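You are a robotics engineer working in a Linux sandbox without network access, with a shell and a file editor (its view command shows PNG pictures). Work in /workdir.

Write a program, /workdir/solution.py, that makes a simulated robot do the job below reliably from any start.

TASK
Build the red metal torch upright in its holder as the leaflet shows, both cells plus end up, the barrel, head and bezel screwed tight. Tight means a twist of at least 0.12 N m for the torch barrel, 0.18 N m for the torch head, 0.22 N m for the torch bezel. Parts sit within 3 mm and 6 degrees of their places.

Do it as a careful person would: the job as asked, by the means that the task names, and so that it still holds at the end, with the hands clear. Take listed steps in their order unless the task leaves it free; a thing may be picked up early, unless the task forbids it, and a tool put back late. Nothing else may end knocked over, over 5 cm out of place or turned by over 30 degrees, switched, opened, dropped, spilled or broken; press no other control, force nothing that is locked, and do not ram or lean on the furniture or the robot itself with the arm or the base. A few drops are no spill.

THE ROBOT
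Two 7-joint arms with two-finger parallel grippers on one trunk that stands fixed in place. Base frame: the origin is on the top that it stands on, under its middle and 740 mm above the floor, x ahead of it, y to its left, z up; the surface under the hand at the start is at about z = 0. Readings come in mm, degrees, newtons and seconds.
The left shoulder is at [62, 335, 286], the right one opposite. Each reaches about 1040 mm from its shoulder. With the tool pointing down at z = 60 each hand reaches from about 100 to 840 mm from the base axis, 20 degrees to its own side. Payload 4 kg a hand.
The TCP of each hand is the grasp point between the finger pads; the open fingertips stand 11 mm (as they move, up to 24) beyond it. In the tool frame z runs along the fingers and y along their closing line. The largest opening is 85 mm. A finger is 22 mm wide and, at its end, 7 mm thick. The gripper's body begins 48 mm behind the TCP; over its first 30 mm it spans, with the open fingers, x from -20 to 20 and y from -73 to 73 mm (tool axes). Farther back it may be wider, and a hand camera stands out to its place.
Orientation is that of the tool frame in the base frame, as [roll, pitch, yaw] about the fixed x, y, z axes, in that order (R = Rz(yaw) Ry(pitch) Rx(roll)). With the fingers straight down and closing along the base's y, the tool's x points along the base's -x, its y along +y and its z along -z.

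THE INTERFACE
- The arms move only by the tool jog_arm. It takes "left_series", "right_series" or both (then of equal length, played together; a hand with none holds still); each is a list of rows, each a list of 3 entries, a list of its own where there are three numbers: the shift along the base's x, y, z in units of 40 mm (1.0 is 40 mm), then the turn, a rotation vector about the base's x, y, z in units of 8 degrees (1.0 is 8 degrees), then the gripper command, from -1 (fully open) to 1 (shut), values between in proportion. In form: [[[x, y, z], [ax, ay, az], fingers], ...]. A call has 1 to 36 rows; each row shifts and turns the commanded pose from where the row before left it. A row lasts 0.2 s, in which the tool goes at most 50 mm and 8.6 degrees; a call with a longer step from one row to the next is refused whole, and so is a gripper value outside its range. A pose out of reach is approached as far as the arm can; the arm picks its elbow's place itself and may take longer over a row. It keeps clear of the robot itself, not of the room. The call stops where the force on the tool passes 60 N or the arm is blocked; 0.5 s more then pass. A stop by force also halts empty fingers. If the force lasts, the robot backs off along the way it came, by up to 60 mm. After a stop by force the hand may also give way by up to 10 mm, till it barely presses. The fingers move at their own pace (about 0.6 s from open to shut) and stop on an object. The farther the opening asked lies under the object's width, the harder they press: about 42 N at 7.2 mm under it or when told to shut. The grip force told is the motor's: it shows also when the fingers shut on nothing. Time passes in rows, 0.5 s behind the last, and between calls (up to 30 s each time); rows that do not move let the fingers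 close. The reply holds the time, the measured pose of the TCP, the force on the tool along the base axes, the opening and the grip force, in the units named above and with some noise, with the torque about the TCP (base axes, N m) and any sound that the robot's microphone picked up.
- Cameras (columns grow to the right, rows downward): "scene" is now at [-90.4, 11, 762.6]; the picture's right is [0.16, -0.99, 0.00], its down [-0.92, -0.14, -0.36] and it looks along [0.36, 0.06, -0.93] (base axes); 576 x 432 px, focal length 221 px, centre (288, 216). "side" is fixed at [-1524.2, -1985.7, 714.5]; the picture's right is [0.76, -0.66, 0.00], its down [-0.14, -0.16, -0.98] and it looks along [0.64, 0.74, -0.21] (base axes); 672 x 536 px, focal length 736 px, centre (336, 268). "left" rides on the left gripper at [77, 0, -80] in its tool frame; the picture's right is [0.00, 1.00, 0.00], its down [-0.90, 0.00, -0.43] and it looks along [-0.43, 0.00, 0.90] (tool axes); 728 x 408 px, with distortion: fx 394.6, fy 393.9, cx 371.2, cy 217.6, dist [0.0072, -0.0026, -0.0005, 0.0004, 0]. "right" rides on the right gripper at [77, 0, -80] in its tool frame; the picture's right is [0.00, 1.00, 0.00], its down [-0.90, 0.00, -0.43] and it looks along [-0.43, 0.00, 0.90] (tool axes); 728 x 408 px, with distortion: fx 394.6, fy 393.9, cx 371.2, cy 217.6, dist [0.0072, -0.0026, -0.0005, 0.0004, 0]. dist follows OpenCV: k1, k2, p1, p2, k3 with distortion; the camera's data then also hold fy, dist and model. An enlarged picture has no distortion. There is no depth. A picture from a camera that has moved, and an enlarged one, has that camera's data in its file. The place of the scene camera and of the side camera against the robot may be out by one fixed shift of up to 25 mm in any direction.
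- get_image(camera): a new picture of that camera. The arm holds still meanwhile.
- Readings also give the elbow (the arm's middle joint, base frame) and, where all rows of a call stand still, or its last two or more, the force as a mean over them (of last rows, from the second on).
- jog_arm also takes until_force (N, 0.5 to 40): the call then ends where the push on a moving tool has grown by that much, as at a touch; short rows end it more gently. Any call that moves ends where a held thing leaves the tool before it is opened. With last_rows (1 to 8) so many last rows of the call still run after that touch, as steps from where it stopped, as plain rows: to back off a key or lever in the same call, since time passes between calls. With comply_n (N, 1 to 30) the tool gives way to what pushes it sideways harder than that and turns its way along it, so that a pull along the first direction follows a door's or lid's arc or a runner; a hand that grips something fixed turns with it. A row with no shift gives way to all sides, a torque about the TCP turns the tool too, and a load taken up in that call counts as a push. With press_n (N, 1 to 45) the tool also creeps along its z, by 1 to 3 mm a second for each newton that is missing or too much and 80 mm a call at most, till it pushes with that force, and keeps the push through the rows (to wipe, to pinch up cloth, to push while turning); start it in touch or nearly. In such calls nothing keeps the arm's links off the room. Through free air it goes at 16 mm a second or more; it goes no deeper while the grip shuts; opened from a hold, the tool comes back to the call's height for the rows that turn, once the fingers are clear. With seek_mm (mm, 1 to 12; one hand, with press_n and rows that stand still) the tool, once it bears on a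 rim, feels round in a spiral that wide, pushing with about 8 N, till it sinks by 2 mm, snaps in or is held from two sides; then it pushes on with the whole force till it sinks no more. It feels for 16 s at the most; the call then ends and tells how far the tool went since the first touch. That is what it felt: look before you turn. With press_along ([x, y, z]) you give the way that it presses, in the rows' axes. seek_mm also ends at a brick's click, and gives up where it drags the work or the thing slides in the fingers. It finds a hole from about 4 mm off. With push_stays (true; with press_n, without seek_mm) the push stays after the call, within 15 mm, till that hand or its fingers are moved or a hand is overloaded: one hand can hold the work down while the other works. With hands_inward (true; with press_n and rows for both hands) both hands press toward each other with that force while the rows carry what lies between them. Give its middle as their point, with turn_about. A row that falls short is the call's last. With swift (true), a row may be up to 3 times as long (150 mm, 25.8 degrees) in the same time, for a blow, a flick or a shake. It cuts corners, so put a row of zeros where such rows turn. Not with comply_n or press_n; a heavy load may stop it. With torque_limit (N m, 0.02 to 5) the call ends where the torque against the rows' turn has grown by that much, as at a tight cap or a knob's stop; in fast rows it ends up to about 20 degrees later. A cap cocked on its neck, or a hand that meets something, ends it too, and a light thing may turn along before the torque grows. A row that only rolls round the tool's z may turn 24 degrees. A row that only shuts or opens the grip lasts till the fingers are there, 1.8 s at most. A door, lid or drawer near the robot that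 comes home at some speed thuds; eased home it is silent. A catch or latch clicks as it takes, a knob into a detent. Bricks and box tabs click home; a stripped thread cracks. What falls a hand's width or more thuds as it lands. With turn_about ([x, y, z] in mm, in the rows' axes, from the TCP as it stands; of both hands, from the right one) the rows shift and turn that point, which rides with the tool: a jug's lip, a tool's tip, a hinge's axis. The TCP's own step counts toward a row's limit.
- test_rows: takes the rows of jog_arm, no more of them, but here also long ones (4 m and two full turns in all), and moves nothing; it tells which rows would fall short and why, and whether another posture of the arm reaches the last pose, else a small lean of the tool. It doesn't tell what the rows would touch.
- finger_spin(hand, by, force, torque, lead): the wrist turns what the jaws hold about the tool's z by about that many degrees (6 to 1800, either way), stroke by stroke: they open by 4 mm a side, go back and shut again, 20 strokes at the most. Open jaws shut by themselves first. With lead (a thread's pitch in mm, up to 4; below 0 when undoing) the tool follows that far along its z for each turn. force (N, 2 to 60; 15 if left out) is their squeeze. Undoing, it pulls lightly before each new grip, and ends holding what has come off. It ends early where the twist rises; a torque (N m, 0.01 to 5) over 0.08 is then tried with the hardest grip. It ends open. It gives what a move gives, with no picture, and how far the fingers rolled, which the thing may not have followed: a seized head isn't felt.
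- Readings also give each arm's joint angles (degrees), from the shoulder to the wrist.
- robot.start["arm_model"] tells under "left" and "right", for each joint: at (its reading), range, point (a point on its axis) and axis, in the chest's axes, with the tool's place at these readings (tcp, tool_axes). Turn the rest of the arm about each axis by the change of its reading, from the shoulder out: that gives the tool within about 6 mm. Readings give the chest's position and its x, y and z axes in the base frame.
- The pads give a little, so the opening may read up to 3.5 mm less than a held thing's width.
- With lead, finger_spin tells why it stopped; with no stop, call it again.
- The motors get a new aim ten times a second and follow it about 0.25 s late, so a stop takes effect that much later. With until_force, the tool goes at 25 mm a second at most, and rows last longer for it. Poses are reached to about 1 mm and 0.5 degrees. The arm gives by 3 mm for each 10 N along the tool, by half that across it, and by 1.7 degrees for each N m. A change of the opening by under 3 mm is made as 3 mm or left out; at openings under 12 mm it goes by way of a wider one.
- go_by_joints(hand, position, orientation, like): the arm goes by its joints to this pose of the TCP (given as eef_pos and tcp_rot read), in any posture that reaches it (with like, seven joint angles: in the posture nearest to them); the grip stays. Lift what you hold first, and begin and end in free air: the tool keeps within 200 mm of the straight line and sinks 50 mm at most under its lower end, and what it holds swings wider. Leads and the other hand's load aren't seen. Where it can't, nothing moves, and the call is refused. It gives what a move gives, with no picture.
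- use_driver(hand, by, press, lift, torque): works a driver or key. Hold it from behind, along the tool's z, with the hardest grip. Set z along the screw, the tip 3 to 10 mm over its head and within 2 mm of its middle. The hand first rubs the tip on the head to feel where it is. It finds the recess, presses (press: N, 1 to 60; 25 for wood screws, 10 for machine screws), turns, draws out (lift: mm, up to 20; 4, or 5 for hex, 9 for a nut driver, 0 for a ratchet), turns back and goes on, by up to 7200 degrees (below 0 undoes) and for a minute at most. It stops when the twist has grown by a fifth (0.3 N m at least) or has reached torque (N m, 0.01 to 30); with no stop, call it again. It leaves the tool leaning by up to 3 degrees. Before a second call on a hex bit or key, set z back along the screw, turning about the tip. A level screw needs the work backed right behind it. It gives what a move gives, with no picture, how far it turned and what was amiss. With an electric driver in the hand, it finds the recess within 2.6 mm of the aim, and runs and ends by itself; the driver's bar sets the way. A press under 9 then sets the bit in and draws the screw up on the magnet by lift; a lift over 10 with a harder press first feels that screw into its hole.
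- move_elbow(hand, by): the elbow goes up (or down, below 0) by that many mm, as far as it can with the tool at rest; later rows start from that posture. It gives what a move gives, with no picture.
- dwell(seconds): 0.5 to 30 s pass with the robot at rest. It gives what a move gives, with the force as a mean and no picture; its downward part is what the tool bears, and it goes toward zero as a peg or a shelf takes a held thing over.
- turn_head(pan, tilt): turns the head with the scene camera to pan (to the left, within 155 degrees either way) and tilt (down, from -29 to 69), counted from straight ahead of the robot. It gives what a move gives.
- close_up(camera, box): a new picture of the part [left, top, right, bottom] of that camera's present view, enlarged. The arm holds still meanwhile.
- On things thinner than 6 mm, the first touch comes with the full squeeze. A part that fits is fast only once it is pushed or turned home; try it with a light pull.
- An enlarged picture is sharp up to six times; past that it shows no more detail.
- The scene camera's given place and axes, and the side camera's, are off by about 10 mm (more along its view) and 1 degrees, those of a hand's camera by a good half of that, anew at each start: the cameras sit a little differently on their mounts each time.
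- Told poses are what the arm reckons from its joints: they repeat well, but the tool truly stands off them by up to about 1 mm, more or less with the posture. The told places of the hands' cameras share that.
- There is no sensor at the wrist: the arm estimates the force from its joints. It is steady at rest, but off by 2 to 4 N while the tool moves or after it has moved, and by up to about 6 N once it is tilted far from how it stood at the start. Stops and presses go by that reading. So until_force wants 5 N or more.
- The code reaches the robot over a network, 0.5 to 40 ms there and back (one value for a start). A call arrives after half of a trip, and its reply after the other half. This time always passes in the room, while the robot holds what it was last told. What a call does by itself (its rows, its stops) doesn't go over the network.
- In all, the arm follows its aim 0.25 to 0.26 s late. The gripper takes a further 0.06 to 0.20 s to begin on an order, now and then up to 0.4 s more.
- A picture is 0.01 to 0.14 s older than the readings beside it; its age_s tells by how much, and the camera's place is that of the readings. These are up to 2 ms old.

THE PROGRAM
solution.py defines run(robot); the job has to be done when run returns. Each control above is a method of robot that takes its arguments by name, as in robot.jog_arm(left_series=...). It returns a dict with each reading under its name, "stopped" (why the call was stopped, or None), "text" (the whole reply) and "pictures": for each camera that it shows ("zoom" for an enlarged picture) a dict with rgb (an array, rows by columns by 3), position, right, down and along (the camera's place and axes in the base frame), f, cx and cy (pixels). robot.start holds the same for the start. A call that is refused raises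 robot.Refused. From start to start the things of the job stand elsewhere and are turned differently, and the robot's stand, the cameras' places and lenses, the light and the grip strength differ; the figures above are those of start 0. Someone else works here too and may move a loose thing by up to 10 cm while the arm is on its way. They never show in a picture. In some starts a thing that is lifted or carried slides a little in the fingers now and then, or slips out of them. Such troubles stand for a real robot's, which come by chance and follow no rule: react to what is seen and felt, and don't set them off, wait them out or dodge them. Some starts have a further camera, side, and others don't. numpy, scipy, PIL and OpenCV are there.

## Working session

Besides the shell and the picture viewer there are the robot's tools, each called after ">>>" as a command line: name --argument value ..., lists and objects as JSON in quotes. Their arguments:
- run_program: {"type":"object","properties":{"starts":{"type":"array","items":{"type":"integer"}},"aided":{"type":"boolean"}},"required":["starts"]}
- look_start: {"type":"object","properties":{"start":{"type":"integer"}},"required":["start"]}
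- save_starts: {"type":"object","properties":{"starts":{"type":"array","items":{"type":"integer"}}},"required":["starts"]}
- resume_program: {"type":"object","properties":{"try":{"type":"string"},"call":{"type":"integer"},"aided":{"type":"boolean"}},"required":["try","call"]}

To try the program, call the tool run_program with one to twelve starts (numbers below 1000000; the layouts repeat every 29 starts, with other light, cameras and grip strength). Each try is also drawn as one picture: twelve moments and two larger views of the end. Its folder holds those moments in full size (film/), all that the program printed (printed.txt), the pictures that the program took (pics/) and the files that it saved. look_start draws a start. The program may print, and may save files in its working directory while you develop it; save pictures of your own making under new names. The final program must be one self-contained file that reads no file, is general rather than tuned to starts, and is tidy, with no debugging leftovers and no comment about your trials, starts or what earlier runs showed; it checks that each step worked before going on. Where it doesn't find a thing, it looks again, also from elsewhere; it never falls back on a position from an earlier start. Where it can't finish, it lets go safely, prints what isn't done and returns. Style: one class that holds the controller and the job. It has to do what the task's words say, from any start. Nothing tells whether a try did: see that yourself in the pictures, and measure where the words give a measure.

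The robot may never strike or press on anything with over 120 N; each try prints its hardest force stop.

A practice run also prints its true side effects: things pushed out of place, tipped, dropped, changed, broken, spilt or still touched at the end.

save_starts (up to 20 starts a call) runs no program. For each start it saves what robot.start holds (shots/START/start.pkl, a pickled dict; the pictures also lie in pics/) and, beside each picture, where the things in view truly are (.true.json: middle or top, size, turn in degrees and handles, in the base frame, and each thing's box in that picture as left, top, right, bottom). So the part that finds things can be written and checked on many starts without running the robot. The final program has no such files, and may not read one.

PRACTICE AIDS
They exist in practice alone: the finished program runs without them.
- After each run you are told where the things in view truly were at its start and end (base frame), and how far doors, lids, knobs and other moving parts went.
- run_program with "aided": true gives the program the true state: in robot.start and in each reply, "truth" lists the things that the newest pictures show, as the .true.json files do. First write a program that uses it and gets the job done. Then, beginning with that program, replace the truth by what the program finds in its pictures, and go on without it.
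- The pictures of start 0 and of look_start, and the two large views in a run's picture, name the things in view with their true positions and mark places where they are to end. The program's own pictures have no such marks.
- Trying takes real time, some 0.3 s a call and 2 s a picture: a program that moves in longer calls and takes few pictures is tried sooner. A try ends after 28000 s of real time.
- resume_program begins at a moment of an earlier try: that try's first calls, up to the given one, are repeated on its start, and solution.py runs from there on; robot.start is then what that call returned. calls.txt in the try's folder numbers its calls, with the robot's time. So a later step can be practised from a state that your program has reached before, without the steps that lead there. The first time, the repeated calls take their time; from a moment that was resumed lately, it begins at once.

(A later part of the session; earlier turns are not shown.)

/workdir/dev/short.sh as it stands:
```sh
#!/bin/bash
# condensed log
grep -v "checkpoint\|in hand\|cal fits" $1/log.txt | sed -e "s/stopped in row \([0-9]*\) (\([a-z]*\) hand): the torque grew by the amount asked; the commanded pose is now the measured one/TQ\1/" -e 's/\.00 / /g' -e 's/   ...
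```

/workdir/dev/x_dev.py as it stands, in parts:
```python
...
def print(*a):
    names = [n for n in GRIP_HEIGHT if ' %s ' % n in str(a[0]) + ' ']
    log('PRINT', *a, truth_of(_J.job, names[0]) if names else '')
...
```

```bash
cd /workdir; cat /tmp/collect.py /tmp/scan.py; ls /tmp/*.py /tmp/*.pkl; bash dev/short.sh runs/021_start30 260 | head -150
```

```text
exec(open('/workdir/dev/lib.py').read())
import collections, re
Z={'cap':[0,8],'barrel':[0,8,30,34.5],'cell':[0,89],'led':[0,140],'head':[0,135,139.5],'reflector':[0,157.5],'lens':[0,175],'bezel':[0,168,172.5]}
out=collections.defaultdict(list)
for d in sorted(glob.glob('/workdir/runs/021_*')+glob.glob('/workdir/runs/020_*')):
    L=open(d+'/log.txt').read().split('\n'); bad=10**9
    n=collections.Counter(); screwed=set(); stop=False
    meas={}
    for l in L:
        m=re.match(r'\[(\d+) \d+\]\s+(\S+) ?(\S*)',l)
        if not m: continue
        c,w,a=int(m.group(1)),m.group(2),m.group(3)
        if w=='measure': meas[c]=a
        if w=='PRINT' and ('get tight' in l or 'no room left' in l or ('does not sit' in l and ('head' in l or 'bezel' in l))): break
    for f in sorted(glob.glob(d+'/k*.pkl'),key=lambda f:int(f.split('/k')[-1][:-4])):
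        p,T,c,tag=pickle.load(open(f,'rb')); t=T[0]
        if c>max(meas): break
        if c in meas and hasattr(t,'likeness') and t.name in Z and t.fit>0.4 and t.likeness>-0.9:
            z=min(Z[t.name],key=lambda z:abs(z-t.at[2]))
            if lean_of(t)>45: out[t.name+'_lying'].append((p,t,tag,d[-2:],c)); continue
            if abs(z-t.at[2])>3.5 or (d[-2:]=='32' and 560<c<600): continue
            top=on_axis(t,1); ray=top-p.at; top=p.at+ray*(z+HEIGHT[t.name]-p.at[2])/ray[2]
            R=Rotation.align_vectors(UP,t.R[:,2])[0].as_matrix()@t.R
            p=changed(p); del p.told
            out[t.name].append((p,changed(t,at=top-HEIGHT[t.name]*UP,R=R),tag,d[-2:],c))
pickle.dump(dict(out),open('/tmp/meas.pkl','wb')); print({k:len(v) for k,v in out.items()})
exec(open('/workdir/dev/lib.py').read())
D=pickle.load(open('/tmp/meas.pkl','rb'))
ims=[]
for name,zr,rr in (('barrel',(100,120),(11,19)),('head',(26,46),(17,25)),('bezel',(4,24),(18,27)),('reflector',(10,26),(15,24)),('lens',(0,13),(15,24)),('cell',(40,53),(9,15)),('led',(3,16),(8,16))):
    r,z=np.meshgrid(np.arange(*rr,0.05),np.arange(zr[1],zr[0],-0.1)); acc=np.zeros((2,)+r.shape); n=0
    for p,t,tag,s,c in D[name][:70]:
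        eye=p.at-t.at; az=np.arctan2(eye[1],eye[0]); scale=p.focal[0]/np.linalg.norm(on_axis(t,1)-p.at)
        im=cv2.GaussianBlur(np.sqrt(np.float32(p.rgb)+4),(0,0),max(0.6,0.1*scale))
        for a in np.radians(np.arange(-165,180,30)):
            o=np.array([np.cos(az+a),np.sin(az+a),0]); P=t.at+r[...,None]*o+z[...,None]*UP
            u=project(p,P); nn=unit(project(p,P+0.1*np.cross(UP,o))-u)@[[0,1],[-1,0]]*max(0.6,0.12*scale)
            st=np.linalg.norm(sample(im,u+nn)-sample(im,u-nn),axis=2); acc[int(abs(a)>np.pi/2)]+=st/(st+0.8)/6
        n+=1
    acc/=n
    for k in (0,1):
        im=cv2.applyColorMap(np.uint8(np.clip(acc[k]/0.7,0,1)*255),cv2.COLORMAP_TURBO)[:,:,::-1].copy()
        for piece in PIECES[name]:
            pts=np.c_[(piece.corners[:,0]-rr[0])/0.05,(zr[1]-piece.corners[:,1])/0.1].astype(int)
            cv2.polylines(im,[pts],False,(255,255,255),1)
            for q,m in zip(pts,piece.materials):
                if m.isupper(): cv2.circle(im,tuple(int(v) for v in q),3,(255,0,255),-1)
        for x in range(int(rr[0])+1,int(rr[1])): cv2.putText(im,str(x),(int((x-rr[0])/0.05)-6,im.shape[0]-2),0,.3,(255,255,255))
        cv2.putText(im,name+(' near',' far')[k]+' z%d-%d'%zr,(2,10),0,.35,(255,255,255)); ims.append(cv2.resize(im,None,fx=1.4,fy=1.4))
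hcat(ims,'/tmp/a.png',6)
/tmp/F.pkl
/tmp/J.pkl
/tmp/R.pkl
/tmp/all.py
/tmp/b.py
/tmp/c.py
/tmp/cal.py
/tmp/collect.py
/tmp/d.py
/tmp/d2.py
/tmp/e.py
/tmp/fit.py
/tmp/h.py
/tmp/h2.py
/tmp/l.py
/tmp/meas.pkl
/tmp/obs.pkl
/tmp/p.py
/tmp/r.py
/tmp/r2.py
/tmp/scan.py
/tmp/side.py
/tmp/v.py
[47 109] calibrated right [ 0.59 1.97 -1.44 0.04 0.04 0.2 ] [126.39 -19.3 0. ]
[66 167] calibrated left [ 7.23 3.42 1.16 -0.41 -1.02 -0.12] [124.72 -20.17 0. ]
[66 167] plan cap right 24 17.53 54.51 seat
[74 200] measure cap [ 2.58 1.74 -1.03] lean 0.0 fit 0.96 like 1.11
[79 209] measure cap [-0.35 -0.28 -1.55] lean 0.0 fit 0.93 like 1.11
[84 218] gripped cap p [ 93.5 185.9 41.8] F [-2.4 0.1 1.7] T [-0.02 -0.21 -0.08] w 32.0 g 43.0
[90 223] measure holder [1.76 0.81 0.51] lean 0.0 fit 0.83 like 1.97
[99 234] lowered cap [125.68 -19.55 8.05] p [129.4 -22. 50. ] F [-0.2 -0.7 2.2] T [-0.02 -0.02 0.24] w 32.0 g 42.8
[103 238] measure cap [-0.43 0.73 -1.18] lean 0.2 fit 0.99 like 1.12
[104 238] in place? cap [-0.43 0.73 -1.18] [([125.0, -20.0], 8.0, 30.0, 0)]
[113 258] study barrel [316.77 82.57 15.24] [ 0.69 3.35 -1.26] lean 89.8 fit 0.76 like 1.84 [([300.0, 26.0], 0.0, -104.0, 90)]
[113 258] plan barrel left 55 69.60 47.61 [232. 8. 0.]
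[123 286] measure barrel [-1.99 -0.71 1.37] lean 89.8 fit 0.93 like 1.96
[128 291] measure barrel [0.32 1.31 0.8 ] lean 89.8 fit 0.85 like 1.74
[133 299] gripped barrel p [295.3 5.9 27.6] F [-0.1 1.5 1.1] T [-0.2 0.12 0.03] w 32.4 g 42.3
[135 301] !! jog_arm ['stopped in row 6 (left hand): the held thing left the tool; the commanded pose is now the measured one']
[137 302] PRINT the barrel has slipped out of the fingers [([259.0, 42.0], -7.0, 164.0, 90)]
[140 306] new place barrel [271.67 97.17 16.5 ] 90 1.25
[148 326] study barrel [275.09 97.81 16.02] [ 3.43 0.64 -0.48] lean 90.4 fit 0.65 like 1.89 [([258.0, 43.0], -7.0, 164.0, 90)]
[148 326] plan barrel right 70 69.60 58.27 [ 152. -136. 0.]
[158 356] measure barrel [ 0.54 -0.48 1.07] lean 90.4 fit 0.91 like 1.94
[163 362] measure barrel [1.01 2.15 0.93] lean 90.4 fit 0.73 like 1.86
[168 370] gripped barrel p [255.3 25.7 28.1] F [ 0.9 -3.5 2.1] T [0.37 0.21 0.25] w 32.4 g 42.6
[181 388] set down barrel [ 152.59 -136.35 0.39] p [ 155.8 -123.7 74.6] F [0.7 2.6 1.3] T [-0.03 -0.42 0.49] w 32.4 g 42.8
[183 391] plan barrel left 0 86 10.55 seat
[193 411] measure barrel [ 0.5 0.28 -0.05] lean 0.0 fit 0.52 like -0.28
[194 411] new place reflector [195.41 98.6 0. ] 0 0.74
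[195 411] PRINT the barrel is not where it was [([152.0, -136.0], 0.0, -145.0, 0)]
[206 429] study barrel [ 151.73 -135.92 -1.23] [-0.27 0.08 -1.23] lean 0.4 fit 0.67 like 0.21 [([152.0, -136.0], 0.0, -145.0, 0)]
[206 429] plan barrel left 0 86 10.56 seat
[209 434] measure barrel [ 0.39 0.43 -0.65] lean 0.0 fit 0.61 like -0.78
[214 437] measure barrel [-0.01 -1.07 1.08] lean 0.0 fit 0.67 like 0.17
[219 445] gripped barrel p [ 152.3 -136.2 108.8] F [-0.6 -0.5 0. ] T [-0.04 -0.12 -0.04] w 32.0 g 42.7
[225 448] measure cap [ 0.73 0.7 -0.74] lean 0.0 fit 0.97 like 1.01
[233 457] lowered barrel [125.4 -19.73 33.42] p [125.3 -19.9 143.4] F [-0.6 2. 5.7] T [-0.06 -0.29 0.11] w 32.0 g 42.8
[237 460] measure barrel [-0.82 0.04 -2.24] lean 0.4 fit 0.93 like 1.31
[238 460] in place? barrel [-0.82 0.04 -2.24] [([125.0, -20.0], 35.0, -130.0, 0)]
[238 460] strokes left 0 180 1.40
[241 463] measure barrel [-0.06 0.15 -0.72] lean 0.0 fit 0.69 like 1.08
[246 466] measure barrel [-0.64 0.18 -1.01] lean 0.0 fit 0.82 like 1.19
[258 482] stroke 120 120 120.10 twist 0.06 w 32.4 g 42.4 ('p [124.3 -19.9 144. ] F [ 0.1 -0.1 0.9] T [0.33 0.02 0.08] w 32.4 g 43.0', None) [([125.0, -20.0], 34.0, 111.0, 0)]
[266 494] stroke 120 120 240.20 twist 0.01 w 32.4 g 43.0 ('p [125.8 -20. 144.6] F [-0.2 0.2 1.1] T [-0.02 0.08 -0.06] w 32.4 g 42.4', None) [([125.0, -20.0], 34.0, -9.0, 0)]
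[274 506] stroke 120 120 360.40 twist 0 w 32.0 g 43.4 ('p [125.7 -20.1 143.3] F [ 0.7 -0.1 0.6] T [0.11 0.12 0.03] w 32.0 g 43.1', None) [([125.0, -20.0], 33.0, -129.0, 0)]
[282 517] stroke 120 120 480.20 twist -0.01 w 32.4 g 43.0 ('p [126.3 -19.8 142.1] F [-0.3 1.7 -0.2] T [-0.14 -0.2 -0.01] w 32.4 g 43.2', None) [([125.0, -20.0], 33.0, 112.0, 0)]
[290 529] stroke 120 120 600.20 twist -0.05 w 32.4 g 42.4 ('p [124.5 -20.4 142.2] F [0.4 2.2 1.8] T [-0.11 -0.29 -0.1 ] w 32.4 g 43.0', None) [([125.0, -20.0], 32.0, -8.0, 0)]
[298 540] stroke 120 120 720.20 twist 0.07 w 32.4 g 42.8 ('p [124.9 -19.2 142.3] F [-0.6 0.3 -0.1] T [ 0.21 -0.21 0.01] w 32.4 g 42.7', None) [([125.0, -20.0], 32.0, -128.0, 0)]
[306 551] stroke 120 120 840.20 twist -0.13 w 32.4 g 42.6 ('p [124.2 -20.6 141.7] F [ 1.5 -0.4 0.7] T [ 0.27 -0.11 -0.09] w 32.4 g 42.9', None) [([125.0, -20.0], 31.0, 113.0, 0)]
[314 564] stroke 120 120 960.30 twist 0 w 32.4 g 43.0 ('p [125.2 -19.7 141.4] F [0. 0.5 0.3] T [-0.11 -0.14 -0.06] w 32.4 g 42.8', None) [([125.0, -20.0], 31.0, -7.0, 0)]
[322 576] stroke 120 120 1079.90 twist 0.33 w 32.4 g 42.8 ('p [125.1 -18.7 141. ] F [2.9 1.6 0.2] T [-0.19 -0.14 0.28] w 32.4 g 43.3', None) [([125.0, -20.0], 30.0, -127.0, 0)]
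[328 584] !! jog_arm ['TQ3']
[330 585] stroke 120 120 1091 twist -0.03 w 32.0 g 42.2 ('p [124.7 -20.3 141.3] F [ 0.2 1.4 -0.6] T [-0.28 0.05 0.03] w 32.4 g 42.8', 'TQ3') [([125.0, -20.0], 30.0, -127.0, 0)]
[336 591] !! jog_arm ['TQ3']
[338 592] stroke 120 120 1102.40 twist -0.17 w 32.0 g 42.7 ('p [124.4 -20.2 142.4] F [0.8 1.1 0.3] T [-0.21 0.21 -0.22] w 32.4 g 43.3', 'TQ3') [([125.0, -20.0], 30.0, -125.0, 0)]
[344 598] !! jog_arm ['TQ3']
[346 598] stroke 120 120 1112.20 twist -0.01 w 32.0 g 42.6 ('p [124.9 -19.9 141.3] F [-0.2 0.3 0.6] T [-0.33 0.07 0.14] w 32.4 g 43.2', 'TQ3') [([125.0, -20.0], 30.0, -128.0, 0)]
[352 604] !! jog_arm ['TQ3']
[354 605] stroke 120 120 1121.90 twist -0.10 w 32.0 g 42.3 ('p [125.1 -19.8 141.3] F [ 1.4 0.5 -0.2] T [-0.13 -0.18 -0.04] w 32.4 g 43.0', 'TQ3') [([125.0, -20.0], 30.0, -127.0, 0)]
[360 610] !! jog_arm ['TQ3']
[362 611] stroke 120 120 1130.90 twist -0.12 w 32.0 g 43.0 ('p [124.6 -20.4 141.1] F [ 0.4 -0.6 0.1] T [-0.12 0.13 -0.1 ] w 32.4 g 43.0', 'TQ3') [([125.0, -20.0], 30.0, -126.0, 0)]
[368 617] !! jog_arm ['TQ3']
[370 618] stroke 120 120 1142 twist -0.05 w 32.0 g 42.6 ('p [124.6 -20. 142.2] F [ 0.1 -0.7 0.4] T [-0.08 0.14 -0.08] w 32.4 g 42.8', 'TQ3') [([125.0, -20.0], 30.0, -127.0, 0)]
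[376 623] !! jog_arm ['TQ3']
[378 624] stroke 120 120 1151.70 twist -0.01 w 32.0 g 43.2 ('p [125.8 -19.4 142.1] F [0.9 0.7 0.4] T [ 0.07 -0.05 -0.11] w 32.4 g 42.7', 'TQ3') [([125.0, -20.0], 30.0, -127.0, 0)]
[383 629] !! jog_arm ['TQ3']
[385 630] stroke 120 120 1162 twist 0 w 32.4 g 43.0 ('p [124.2 -20.6 141.6] F [0.2 0.5 1.2] T [-0.13 -0.24 -0.08] w 32.4 g 42.9', 'TQ3') [([125.0, -20.0], 30.0, -128.0, 0)]
[391 637] !! jog_arm ['TQ7']
[393 638] stroke 120 120 1207.20 twist -0.01 w 32.4 g 43.0 ('p [124.6 -20.1 141.1] F [0.2 0.5 1.6] T [-0.14 0.01 -0.04] w 32.4 g 43.3', 'TQ7') [([125.0, -20.0], 30.0, -131.0, 0)]
[399 644] !! jog_arm ['TQ3']
[401 645] stroke 120 120 1214.60 twist -0.07 w 32.0 g 42.8 ('p [125. -19.5 142.3] F [-1. -0.1 0.4] T [-0.19 0.1 -0.1 ] w 32.4 g 43.3', 'TQ3') [([125.0, -20.0], 30.0, -127.0, 0)]
[407 651] !! jog_arm ['TQ3']
[409 652] stroke 120 120 1224.80 twist -0.15 w 32.0 g 42.7 ('p [125.4 -20. 141.8] F [ 0.3 -0.1 -0.2] T [ 0.1 0.12 -0.16] w 32.4 g 43.0', 'TQ3') [([125.0, -20.0], 30.0, -127.0, 0)]
[414 657] !! jog_arm ['TQ3']
[416 658] stroke 120 120 1244.70 twist 0 w 32.4 g 42.5 ('p [124.7 -20.1 141.5] F [1.5 1.3 1.7] T [-0.29 0.01 -0.02] w 32.4 g 42.2', 'TQ3') [([125.0, -20.0], 30.0, -131.0, 0)]
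[422 664] !! jog_arm ['TQ4']
[424 665] stroke 120 120 1266.60 twist 0.01 w 32.4 g 42.7 ('p [124.9 -19.8 142.2] F [ 0.3 0.5 -0.5] T [-0.12 -0.03 0.11] w 32.4 g 42.8', 'TQ4') [([125.0, -20.0], 30.0, -129.0, 0)]
[430 671] !! jog_arm ['TQ3']
[432 672] stroke 120 120 1284.30 twist -0.01 w 32.4 g 42.6 ('p [125.3 -19.8 141.6] F [-1.4 0.4 1.7] T [-0.16 -0.12 -0.01] w 32.0 g 41.1', 'TQ3') [([125.0, -20.0], 30.0, -130.0, 0)]
[438 677] !! jog_arm ['TQ3']
[440 678] stroke 120 120 1289.70 twist -0.19 w 32.4 g 42.9 ('p [124.5 -20. 141.3] F [-1.3 0.4 2.1] T [-0.06 -0.33 -0.33] w 32.4 g 41.8', 'TQ3') [([125.0, -20.0], 30.0, -125.0, 0)]
[445 683] !! jog_arm ['TQ4']
[447 684] stroke 120 120 1306.50 twist 0.04 w 32.4 g 42.9 ('p [125.1 -19.9 142.1] F [ 0.6 -0.2 0.2] T [-0.03 -0.15 -0.01] w 32.4 g 42.3', 'TQ4') [([125.0, -20.0], 30.0, -128.0, 0)]
[453 690] !! jog_arm ['TQ4']
[455 691] stroke 120 120 1326.80 twist 0 w 32.4 g 43.3 ('p [125.4 -20.1 141.7] F [ 0.1 0.1 -0.1] T [-0.01 -0.19 -0.1 ] w 32.4 g 42.6', 'TQ4') [([125.0, -20.0], 30.0, -128.0, 0)]
[461 696] !! jog_arm ['TQ5']
[463 697] stroke 120 120 1349.30 twist -0.31 w 32.4 g 43.3 ('p [124. -20. 141.4] F [-1.2 -0.4 0. ] T [-0.04 0.1 -0.17] w 32.4 g 42.7', 'TQ5') [([125.0, -20.0], 30.0, -125.0, 0)]
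[469 704] !! jog_arm ['TQ5']
[471 704] stroke 120 120 1370.10 twist 0.01 w 32.4 g 42.8 ('p [125.1 -19.8 142. ] F [0.6 1.5 1.1] T [-0.24 -0.02 -0.08] w 32.4 g 42.6', 'TQ5') [([125.0, -20.0], 30.0, -127.0, 0)]
[477 711] !! jog_arm ['TQ7']
[479 712] stroke 120 120 1411.20 twist -0.03 w 32.4 g 42.5 ('p [124.7 -19.6 141.3] F [ 0.3 -0.1 -0.4] T [0.07 0.03 0. ] w 32.4 g 42.6', 'TQ7') [([125.0, -20.0], 30.0, -127.0, 0)]
[485 718] !! jog_arm ['TQ4']
[487 719] stroke 120 120 1429.50 twist -0.14 w 32.4 g 42.6 ('p [125.1 -19.8 142. ] F [ 2.5 -0.1 1.1] T [-0.07 0.09 0.03] w 32.4 g 43.2', 'TQ4') [([125.0, -20.0], 30.0, -127.0, 0)]
[493 725] !! jog_arm ['TQ5']
[495 726] stroke 120 120 1451 twist -0.12 w 32.4 g 42.6 ('p [124.9 -19.6 141.1] F [-0.1 -1.8 1.2] T [ 0.02 0.22 -0.13] w 32.4 g 43.0', 'TQ5') [([125.0, -20.0], 30.0, -127.0, 0)]
[501 732] !! jog_arm ['TQ3']
[503 733] stroke 120 120 1458.80 twist 0.01 w 32.0 g 43.2 ('p [125. -19.9 141. ] F [0.9 0. 0.8] T [-0.12 -0.08 0.01] w 32.4 g 42.9', 'TQ3') [([125.0, -20.0], 30.0, -129.0, 0)]
[509 738] !! jog_arm ['TQ3']
[511 739] stroke 120 120 1467.80 twist -0.10 w 32.4 g 42.8 ('p [125.2 -19.7 142.2] F [ 0.5 -0.7 1. ] T [0.03 0. 0.03] w 32.4 g 43.1', 'TQ3') [([125.0, -20.0], 30.0, -127.0, 0)]
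[517 744] !! jog_arm ['TQ3']
[519 745] stroke 120 120 1480 twist -0.02 w 32.4 g 42.8 ('p [124.9 -19.7 141.7] F [-0.4 0.6 0.8] T [-0.35 -0.06 -0.01] w 32.4 g 42.6', 'TQ3') [([125.0, -20.0], 30.0, -128.0, 0)]
[525 751] !! jog_arm ['TQ3']
[527 752] stroke 120 120 1489.70 twist -0.08 w 32.0 g 43.2 ('p [124.7 -19.8 141.4] F [ 0.3 -1.2 0.3] T [ 0.1 -0.08 -0.07] w 32.4 g 42.7', 'TQ3') [([125.0, -20.0], 30.0, -126.0, 0)]
[533 757] !! jog_arm ['TQ3']
[535 758] stroke 120 120 1500.80 twist -0.19 w 32.0 g 42.4 ('p [125.2 -19.8 141.5] F [ 0.3 -0.3 0.1] T [-0.33 0.15 -0.18] w 32.4 g 43.3', 'TQ3') [([125.0, -20.0], 30.0, -127.0, 0)]
[541 764] !! jog_arm ['TQ3']
[543 764] stroke 120 120 1510.60 twist -0.17 w 32.0 g 42.7 ('p [124. -19.8 142.1] F [1.5 2. 0.7] T [-0.29 0.18 -0.29] w 32.4 g 42.3', 'TQ3') [([125.0, -20.0], 30.0, -126.0, 0)]
[549 770] !! jog_arm ['TQ3']
[551 771] stroke 120 120 1520.70 twist -0.23 w 32.0 g 42.8 ('p [124.3 -19.9 141.7] F [1.4 0.2 2. ] T [-0.29 -0.06 -0.16] w 32.4 g 42.5', 'TQ3') [([125.0, -20.0], 30.0, -125.0, 0)]
[557 777] !! jog_arm ['TQ3']
[559 778] stroke 120 120 1530.50 twist 0.01 w 32.0 g 42.8 ('p [125.2 -19.8 141.3] F [ 0. -1.2 1.2] T [0.14 0.08 0.01] w 32.4 g 42.9', 'TQ3') [([125.0, -20.0], 30.0, -128.0, 0)]
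[565 783] !! jog_arm ['TQ3']
[567 784] stroke 120 120 1538.20 twist 0.01 w 32.0 g 43.1 ('p [124.8 -19.9 141.2] F [0.7 0. 1.3] T [ 0. -0.1 -0.03] w 32.4 g 42.1', 'TQ3') [([125.0, -20.0], 30.0, -128.0, 0)]
[573 790] !! jog_arm ['TQ3']
[575 791] stroke 120 120 1548.20 twist 0.03 w 32.4 g 42.8 ('p [124.5 -19.8 141.8] F [ 0.6 -1.5 0.7] T [-0.03 0.09 0.05] w 32.4 g 42.9', 'TQ3') [([125.0, -20.0], 30.0, -128.0, 0)]
[581 797] !! jog_arm ['TQ3']
[583 798] stroke 120 120 1559.50 twist -0.17 w 32.4 g 43.1 ('p [125. -19.8 141.5] F [ 0.1 -0.7 1. ] T [ 0.1 -0.11 -0.29] w 32.4 g 42.3', 'TQ3') [([125.0, -20.0], 30.0, -125.0, 0)]
[589 803] !! jog_arm ['TQ3']
[591 804] stroke 120 120 1569.10 twist -0.28 w 32.0 g 42.6 ('p [124.8 -20. 140.8] F [0.2 1.1 0.8] T [-0.1 0.16 -0.24] w 32.4 g 42.9', 'TQ3') [([125.0, -20.0], 30.0, -125.0, 0)]
[596 809] !! jog_arm ['TQ4']
[598 810] stroke 120 120 1591.80 twist -0.01 w 32.4 g 42.9 ('p [125.1 -20.3 141. ] F [-0.3 0.1 0.4] T [-0.03 0.02 -0.03] w 32.4 g 43.1', 'TQ4') [([125.0, -20.0], 30.0, -130.0, 0)]
[604 816] !! jog_arm ['TQ3']
[606 817] stroke 120 120 1602.60 twist -0.16 w 32.0 g 43.0 ('p [125.3 -19.6 141.7] F [-0.6 0.2 1.4] T [-0.32 0.17 -0.12] w 32.4 g 43.3', 'TQ3') [([125.0, -20.0], 30.0, -127.0, 0)]
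[612 822] !! jog_arm ['TQ3']
[614 823] stroke 120 120 1611.10 twist -0.02 w 32.0 g 43.3 ('p [125.1 -20.3 141.4] F [0.4 0.3 1.2] T [-0.1 0.15 0.01] w 32.4 g 42.6', 'TQ3') [([125.0, -20.0], 30.0, -128.0, 0)]
[621 832] stroke 120 120 1730.70 twist 0.26 w 32.4 g 43.0 ('p [125.5 -19.8 142. ] F [ 2. -0.7 0.6] T [-0.01 0.23 0.19] w 32.4 g 42.9', None) [([125.0, -20.0], 30.0, -132.0, 0)]
[626 839] measure barrel [-0.03 0.28 -1.75] lean 0.3 fit 0.73 like 1.16
[626 839] home? [-0.03 0.28 -1.75] 0.27
[626 839] plan cell right 0 39 10.97 seat
[635 856] measure cell [2.08 0.68 0.07] lean 0.0 fit 0.83 like 1.98
[640 859] measure cell [ 0.19 -0.18 -0.87] lean 0.0 fit 0.82 like 1.91
[645 866] gripped cell p [ 12.1 177.9 64.4] F [-0.8 -0.8 0. ] T [ 0.21 -0.14 0.15] w 25.7 g 42.7
[651 870] measure barrel [ 1.56 0.78 -0.09] lean 0.0 fit 0.81 like 0.86
[660 885] lowered cell [126.82 -19.25 106.09] p [126.8 -18.9 169.6] F [-0.8 -1. -0.9] T [ 0.16 -0.14 0.21] w 25.7 g 42.5
[664 889] measure cell [-0.23 0.12 -0.51] lean 0.7 fit 0.77 like -1.16
[665 889] in place? cell [-0.23 0.12 -0.51] [([125.0, -19.0], 39.0, -60.0, 0), ([240.0, 251.0], 0.0, 19.0, 0)]
[665 889] plan cell right 0 39 9.38 seat
[668 894] measure cell [ 1.65 -0.14 -0.7 ] lean 0.0 fit 0.82 like 1.82
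[673 896] measure cell [ 0.15 -0.11 -0.87] lean 0.0 fit 0.81 like 1.69
[678 904] gripped cell p [242.6 250.9 64.6] F [-0.5 -0.4 -0.7] T [ 0.08 -0.15 -0.04] w 26.1 g 43.3
[684 909] measure barrel [1.34 0.88 0.08] lean 0.0 fit 0.83 like 1.02
[692 923] lowered cell [125.74 -18.82 105.79] p [125.6 -18.9 169.3] F [ 0.1 -1.4 1.5] T [0.05 0. 0.28] w 26.1 g 43.1
[696 927] measure cell [ 1.5 -0.85 -0.47] lean 1.2 fit 0.96 like 1.52
[697 927] in place? cell [ 1.5 -0.85 -0.47] [([125.0, -19.0], 39.0, -60.0, 0), ([125.0, -21.0], 89.0, 50.0, 0)]
[697 927] plan led left 0 4.50 10.36 seat
[705 942] measure led [ 0.1 -1.45 1.06] lean 0.0 fit 1 like 1.52
[710 950] measure led [0. 0.15 0.47] lean 0.0 fit 1 like 1.33
[715 958] gripped led p [ 13.1 -144.3 28.8] F [ 1.2 1. -0.3] T [-0.12 0.13 -0.04] w 29.2 g 20.4
[722 963] measure barrel [-0.71 -0.04 -0.78] lean 0.0 fit 0.73 like 0.41
[730 971] lowered led [124.14 -20.63 140.79] p [124. -20.7 169.6] F [0.2 1.6 5.8] T [-0.16 -0.01 0.17] w 29.2 g 20.8
[734 974] measure led [ 0.59 -0.31 1.99] lean 0.8 fit 1 like 1.37
[735 974] in place? led [ 0.59 -0.31 1.99] [([124.0, -20.0], 141.0, -26.0, 0)]
```

```bash
cd /workdir/runs; ls 021_start32 | grep -v "^k[0-9]\|^cp_" ; cat 021_start32/printed.txt | head -20; grep -h "sound\|heard" 021_*/log.txt | sed 's/^\[[0-9 ]*\]//' | sort | uniq -c | sort -rn | head; du -sh /workdir/runs; df -h /workdir | tail -1; head -5 021_start32/calls.txt
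```

```text
calls.txt
film
film.png
log.txt
pics
printed.txt
solution.py
The torch is built.
      1  !! go_by_joints ['heard: thud']
      1  !! go_by_joints ['heard: thud', 'stopped (left hand): the held thing left the tool; the commanded pose is now the measured one']
5.1G	/workdir/runs
/dev/vda        252G  7.0G   75G   9% /
1 1.1 s turn_head
2 1.2 s get_image
3 3.3 s jog_arm
4 5.5 s jog_arm
5 6.2 s jog_arm
```

```bash
cd /workdir/runs; for s in 30 32 41 43 46; do echo == $s; grep "stroke " 021_start$s/log.txt | python3 -c "
import sys,re
prev=0
for l in sys.stdin:
    m=re.search(r'\[(\d+) .*stroke (\S+) (\S+) (\S+) twist (\S+) .*?g (\S+) .*F (\[.*?\]) T (\[.*?\]).*\(\[(.*?)\], ([-\d.]+), ([-\d.]+), (\d+)\)',l)
    t=float(m.group(4))
    if 950<t<1130: print(m.group(1),m.group(3),t,m.group(5),m.group(6),m.group(7),m.group(8),m.group(10),m.group(11),m.group(12),'T' if 'torque grew' in l else '')
"; done
```

```text
== 30
314 120.00 960.3 0.00 43.0 [0.  0.5 0.3] [-0.11 -0.14 -0.06] 31.0 -7.0 0 
322 120.00 1079.9 0.33 42.8 [2.9 1.6 0.2] [-0.19 -0.14  0.28] 30.0 -127.0 0 
330 120.00 1091.0 -0.03 42.2 [ 0.2  1.4 -0.6] [-0.28  0.05  0.03] 30.0 -127.0 0 T
338 120 1102.4 -0.17 42.7 [0.8 1.1 0.3] [-0.21  0.21 -0.22] 30.0 -125.0 0 T
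346 120 1112.2 -0.01 42.6 [-0.2  0.3  0.6] [-0.33  0.07  0.14] 30.0 -128.0 0 T
354 120 1121.9 -0.10 42.3 [ 1.4  0.5 -0.2] [-0.13 -0.18 -0.04] 30.0 -127.0 0 T
844 120.00 960.9 -0.05 42.4 [ 2.4  2.1 -0.2] [-0.11 -0.32  0.02] 136.0 -53.0 0 
852 120.00 1080.5 0.18 42.5 [2.6 1.3 1.2] [-0.08 -0.3   0.09] 135.0 -173.0 0 
860 120.00 1104.7 0.01 43.1 [0.7 1.4 0.9] [-0.31 -0.22  0.09] 135.0 162.0 0 T
868 120 1120.8 -0.02 42.4 [1.  1.  0.6] [-0.17 -0.31  0.08] 135.0 161.0 0 T
== 32
205 120.00 960.1 -0.02 22.5 [ 0.6 -0.7  0.7] [ 0.19 -0.23  0.04] 31.0 11.0 0 
213 120.00 1080.1 0.10 21.4 [ 1.7 -0.8  1.1] [0.19 0.34 0.13] 30.0 -105.0 0 
221 120.00 1104.5 -0.06 21.8 [ 0.6 -0.6  1.8] [ 0.23  0.19 -0.02] 30.0 -111.0 0 T
745 120.00 959.6 -0.02 21.9 [ 0.  -2.7  1.1] [ 0.11  0.27 -0.1 ] 136.0 -74.0 0 
753 120.00 1079.7 0.08 21.6 [-0.5 -0.5  0.8] [-0.13  0.34  0.01] 135.0 166.0 0 
761 120.00 1123.5 -0.08 21.1 [ 0.3 -1.2  1.6] [ 0.17  0.14 -0.05] 135.0 151.0 0 T
2501 120.00 960.1 0.06 21.7 [ 0.1 -0.1  1.1] [-0.21  0.09 -0.06] 168.0 71.0 0 
2509 120.00 1080.0 0.27 21.7 [-1.   2.1  1.1] [-0.39  0.05  0.18] 168.0 -41.0 0 
2517 120.00 1119.1 -0.03 21.3 [-0.2  0.7  0. ] [ 0.07  0.14 -0.06] 168.0 -63.0 0 T
== 41
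316 120.00 960.6 -0.01 30.9 [-0.4 -5.7  0.1] [ 0.63  0.15 -0.11] 31.0 116.0 0 
324 120.00 1080.32 0.11 30.6 [-2.2 -4.2  2.2] [0.24 0.14 0.09] 30.0 -3.0 0 
332 120.00 1091.44 0.01 30.7 [-2.3 -2.6  1.8] [ 0.39 -0.56  0.15] 30.0 -2.0 0 T
870 120.00 959.61 0.02 30.3 [-2.8 -4.3  1.5] [-0.04 -0.16 -0.08] 136.0 -66.0 0 
878 120.00 1079.65 0.01 30.6 [-1.9 -5.7  1.4] [ 0.27 -0.06 -0.17] 135.0 175.0 0 
886 120.00 1084.48 0.01 30.5 [ 0.  -3.5  4.2] [ 0.44 -0.51 -0.01] 135.0 176.0 0 T
894 120 1094.96 -0.04 30.6 [-0.1 -3.3  4.4] [ 0.49 -0.74  0.03] 135.0 177.0 0 T
901 120 1123.08 0.05 30.5 [ 0.6 -5.3  2.4] [ 0.64 -0.44 -0.21] 135.0 175.0 0 T
== 43
379 120.00 961.99 0.05 28.2 [ 1.   0.7 -0.4] [ 0.   -0.35 -0.03] 31.0 5.0 0 
387 120.00 1082.24 -0.04 28.5 [ 2.5  0.5 -0.1] [-0.23 -0.52  0.01] 30.0 -115.0 0 
395 120.00 1112.38 0.09 28.6 [-2.  -0.3  1.4] [ 0.25 -0.3   0.17] 30.0 -115.0 0 T
403 120 1129.81 -0.01 28.7 [-1.5  0.5  1.7] [ 0.15 -0.26  0.27] 30.0 -116.0 0 T
940 80.00 1022.19 -0.00 28.5 [1.  1.4 0.4] [-0.11 -0.58 -0.1 ] 136.0 -83.0 0 
948 80.00 1101.52 0.32 28.4 [0.8 0.8 1.5] [ 0.21 -0.44  0.09] 135.0 -158.0 0 
956 80.00 1109.78 -0.07 28.8 [-2.6 -1.1  0.2] [ 0.   -0.37 -0.11] 135.0 -161.0 0 T
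964 80.00 1123.54 0.01 29.2 [-1.1 -1.  -1.5] [-0.06  0.09  0.02] 135.0 -160.0 0 T
1224 120.00 960.47 0.05 28.8 [-1.4 -0.5 -2.7] [ 0.06 -0.25 -0.2 ] 168.0 -48.0 0 
1232 120.00 1080.39 0.04 28.8 [ 0.4  1.2 -2. ] [-0.13 -0.05  0.01] 168.0 -159.0 0 
1240 120.00 1093.74 -0.00 28.3 [-3.4 -2.  -1.1] [ 0.24 -0.14  0.15] 168.0 -158.0 0 T
1248 120 1123.04 -0.01 28.6 [-3.4 -1.3  0.3] [ 0.17 -0.37  0.02] 168.0 177.0 0 T
== 46
273 120.00 960.5 0.02 30.0 [-0.5 -0.9 -1.1] [ 0.17 -0.07  0.11] 31.0 31.0 0 
281 120.00 1080.3 0.22 29.8 [-1.2 -0.8 -0.8] [ 0.02 -0.05  0.23] 30.0 -88.0 0 
627 120.00 960.4 -0.00 29.5 [-1.7  0.  -1.3] [-0.11 -0.15  0.03] 136.0 95.0 0 
635 120.00 1080.4 0.10 29.9 [-0.4 -0.9 -0.6] [0.08 0.1  0.05] 135.0 -22.0 0 
643 120.00 1103.8 0.00 29.8 [-2.3  0.3 -0.4] [-0.03 -0.36  0.02] 135.0 -42.0 0 T
651 120 1127.1 -0.01 29.6 [-1.4  1.1 -0.7] [-0.09 -0.09  0.01] 135.0 -43.0 0 T
```

```bash
cd /workdir/runs; for d in 018_* 019_* 020_* 021_*; do echo == $d; grep -n "led\|LED" $d/log.txt | grep -v "new place\|plan led\|cal fits" | head -14 | cut -c1-230; done
```

```text
== 018_start0
== 019_start0
== 020_start0
89:[436 718]    measure led [ 1.04 -4.6   1.43] lean 0.0 fit 1.00 like 1.53
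90:[441 721]    measure led [0.12 0.45 0.7 ] lean 0.0 fit 1.00 like 1.31
91:[445 729] gripped led p [  47.8 -124.8   28.7] F [-0.3  0.3 -1.9] T [ 0.03 -0.09  0.03] w 28.9 19.90
97:[460 742] lowered led False [175.11 -21.28 140.49] p [175.  -21.3 169.3] F [0.7 0.9 2.7] T [0.03 0.05 0.07] w 28.9
98:[464 744]    measure led [ 0.08 -0.76 -0.12] lean 0.3 fit 1.00 like 1.12
99:[465 744] in place? led [ 0.08 -0.76 -0.12] [([175.0, -20.0], 140.0, -26.0, 1)]
100:[465 744] checkpoint led
108:[484 765]    measure led [ 0.16 -0.76  0.01] lean 0.0 fit 1.00 like 1.22
== 020_start14
== 021_start30
175:[705 942]    measure led [ 0.1  -1.45  1.06] lean 0.0 fit 1.00 like 1.52
176:[710 950]    measure led [0.   0.15 0.47] lean 0.0 fit 1.00 like 1.33
177:[715 958] gripped led p [  13.1 -144.3   28.8] F [ 1.2  1.  -0.3] T [-0.12  0.13 -0.04] w 29.2 g 20.4
183:[730 971] lowered led [124.14 -20.63 140.79] p [124.  -20.7 169.6] F [0.2 1.6 5.8] T [-0.16 -0.01  0.17] w 29.2 g 20.8
184:[734 974]    measure led [ 0.59 -0.31  1.99] lean 0.8 fit 1.00 like 1.37
185:[735 974] in place? led [ 0.59 -0.31  1.99] [([124.0, -20.0], 141.0, -26.0, 0)]
194:[754 993]    measure led [-0.41 -0.1   1.8 ] lean 0.0 fit 1.00 like 1.44
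== 021_start31
2667:[10287 8794] END ['screwing the barrel tight', 'fitting the cell', 'fitting the led', 'fitting the head', 'fitting the reflector', 'fitting the lens', 'fitting the bezel']
== 021_start32
103:[449 706]    measure led [1.38 0.73 1.1 ] lean 0.0 fit 1.00 like 1.31
104:[454 709]    measure led [ 0.3  -0.37  0.69] lean 0.0 fit 1.00 like 1.26
105:[459 718] gripped led p [ 139.  -111.5   29. ] F [ 0.5 -0.7  0.4] T [-0.06  0.14 -0.01] w 28.7 g 21.3
109:[466 723] PRINT the led has slid in the fingers [([201.0, 23.0], 168.0, -177.0, 0)]
111:[473 738] set down led [248.7   88.2    4.09] p [248.7  88.2  32.9] F [-1.1  0.3  1.1] T [-0.1  -0.11  0.09] w 28.7 g 21.3
113:[483 754]    measure led [ 0.16 -1.48  1.39] lean 0.0 fit 1.00 like 1.21
114:[488 757]    measure led [-0.31  0.3   0.81] lean 0.0 fit 1.00 like 1.39
115:[493 766] gripped led p [248.4  86.   28.8] F [0.3 1.1 1.2] T [-0.23  0.09  0.07] w 29.0 g 21.4
121:[509 780] lowered led [174.86 -19.56 142.39] p [174.9 -19.5 171.2] F [ 0.7 -0.1  0.4] T [ 0.05  0.14 -0.01] w 28.7 g 20.4
122:[513 784]    measure led [-0.28 -0.19  3.79] lean 0.6 fit 0.99 like 1.38
123:[514 784] in place? led [-0.28 -0.19  3.79] [([175.0, -20.0], 142.0, -151.0, 1)]
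125:[522 799]    study led [173.58 -19.74 144.24] [-0.38  0.09  4.24] lean 1.0 fit 1.00 like 1.29 [([175.0, -20.0], 142.0, -151.0, 1)]
127:[525 804]    measure led [-0.14 -0.04  0.11] lean 0.0 fit 1.00 like 1.35
128:[530 812]    measure led [ 0.36 -0.33  0.41] lean 0.0 fit 1.00 like 1.23
== 021_start37
2074:[8028 7039] END ['screwing the barrel tight', 'fitting the cell', 'fitting the led', 'fitting the head', 'fitting the reflector', 'fitting the lens', 'fitting the bezel']
== 021_start41
160:[672 1041]    measure led [-0.7  -2.53 -0.22] lean 0.0 fit 0.64 like 1.97
161:[677 1045]    measure led [ 0.46 -0.33  1.11] lean 0.0 fit 1.00 like 1.64
162:[682 1053] gripped led p [ 47.8 106.5  31.1] F [ 0.1 -0.5  1.1] T [0.02 0.02 0.09] w 28.7 g 17.6
168:[698 1069] lowered led [175.51 377.68 144.73] p [183.7 373.2 175.4] F [-1.1  1.8  2.1] T [-0.33 -0.08  0.17] w 28.7 g 17.5
171:[700 1074] lowered led [174.55 380.48 139.45] p [183.  375.7 170. ] F [-0.4  0.1  5. ] T [-0.3  -0.18  0.12] w 28.7 g 17.4
172:[704 1077]    measure led [ 0.18 -0.49  2.37] lean 5.1 fit 1.00 like 1.44
173:[705 1077] in place? led [ 0.18 -0.49  2.37] [([175.0, 380.0], 139.0, 51.0, 5)]
175:[712 1097]    study led [176.04 378.22 142.47] [ 0.11 -0.14  2.47] lean 5.0 fit 0.96 like 1.51 [([175.0, 380.0], 139.0, 51.0, 5)]
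184:[736 1132]    measure led [0.04 0.61 0.28] lean 0.0 fit 0.95 like 1.58
== 021_start43
201:[774 1148]    measure led [ 3.24 -0.41  0.8 ] lean 0.0 fit 1.00 like 1.77
202:[779 1152]    measure led [-0.14 -0.07  0.86] lean 0.0 fit 1.00 like 1.09
203:[784 1160] gripped led p [ 305.1 -169.6   31.1] F [-1.9 -0.6  0.8] T [-0.21 -0.28 -0.16] w 29.2 g 16.6
209:[798 1172] lowered led [ 175.28 -328.57  140.13] p [ 177.5 -332.5  171.3] F [-0.2  0.8  2.9] T [-0.11 -0.22  0.12] w 29.2 g 16.8
210:[802 1175]    measure led [-0.26 -0.82  1.74] lean 0.7 fit 1.00 like 1.27
211:[803 1175] in place? led [-0.26 -0.82  1.74] [([175.0, -330.0], 140.0, 97.0, 0)]
220:[822 1195]    measure led [-1.21  1.3   1.33] lean 0.0 fit 1.00 like 1.27
== 021_start44
1947:[7512 6859] END ['screwing the barrel tight', 'fitting the cell', 'fitting the led', 'fitting the head', 'fitting the reflector', 'fitting the lens', 'fitting the bezel']
== 021_start46
131:[489 842]    measure led [-0.61 -0.97  0.57] lean 0.0 fit 0.93 like 1.41
132:[494 846]    measure led [0.46 0.1  1.08] lean 0.0 fit 1.00 like 1.13
133:[499 853] gripped led p [ 52.  441.   30.8] F [-1.7 -0.8 -0.2] T [ 0.18 -0.32  0.4 ] w 28.8 g 17.6
139:[512 865] lowered led [175.58 579.45 139.88] p [168.9 586.2 170.5] F [-1.  -0.2  1.4] T [ 0.01 -0.25  0.29] w 28.8 g 17.2
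140:[516 868]    measure led [ 0.3  -0.16  1.51] lean 0.5 fit 1.00 like 1.22
141:[517 868] in place? led [ 0.3  -0.16  1.51] [([175.0, 580.0], 140.0, -125.0, 0)]
150:[537 890]    measure led [0.16 0.34 0.84] lean 0.0 fit 1.00 like 1.38
== 021_start50
2490:[9688 8516] END ['screwing the barrel tight', 'fitting the cell', 'fitting the led', 'fitting the head', 'fitting the reflector', 'fitting the lens', 'fitting the bezel']
== 021_start52
154:[590 958]    measure led [-1.04 -1.43  0.73] lean 0.0 fit 1.00 like 1.32
155:[595 966]    measure led [ 0.39 -0.14  1.36] lean 0.0 fit 1.00 like 0.96
156:[600 974] gripped led p [ 338.9 -276.3   30.4] F [ 2.4  0.3 -0.3] T [-0.1   0.24 -0.1 ] w 28.8 g 23.1
162:[615 988] lowered led [ 175.45 -329.4   139.51] p [ 183.7 -324.5  170.1] F [ 2.  -0.1  3.3] T [-0.29  0.18 -0.3 ] w 28.8 g 23.1
163:[619 991]    measure led [-0.57 -0.16  1.57] lean 0.1 fit 1.00 like 1.00
164:[620 991] in place? led [-0.57 -0.16  1.57] [([174.0, -330.0], 140.0, 151.0, 0)]
173:[639 1012]    measure led [-1.17  1.08  1.12] lean 0.0 fit 0.99 like 1.02
== 021_start55
1920:[7543 6762] END ['screwing the barrel tight', 'fitting the cell', 'fitting the led', 'fitting the head', 'fitting the reflector', 'fitting the lens', 'fitting the bezel']
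== 021_start56
114:[470 779]    measure led [1.39 0.02 0.47] lean 0.0 fit 0.94 like 1.64
115:[475 784]    measure led [ 0.32 -0.3   1.22] lean 0.0 fit 1.00 like 1.45
116:[480 792] gripped led p [ 34.5 138.1  31. ] F [ 0.8 -0.6 -0.4] T [-0.11 -0.22  0.06] w 29.2 g 19.0
122:[495 804] lowered led [176.38 280.09 141.03] p [184.7 275.2 171.6] F [0.7 0.4 3.8] T [-0.29 -0.09  0.11] w 29.2 g 19.5
123:[499 808]    measure led [1.   0.5  2.32] lean 2.3 fit 0.98 like 1.63
124:[500 808] in place? led [1.   0.5  2.32] [([175.0, 280.0], 141.0, -161.0, 1)]
133:[525 843]    measure led [0.24 0.24 0.36] lean 0.0 fit 0.80 like 1.69
```

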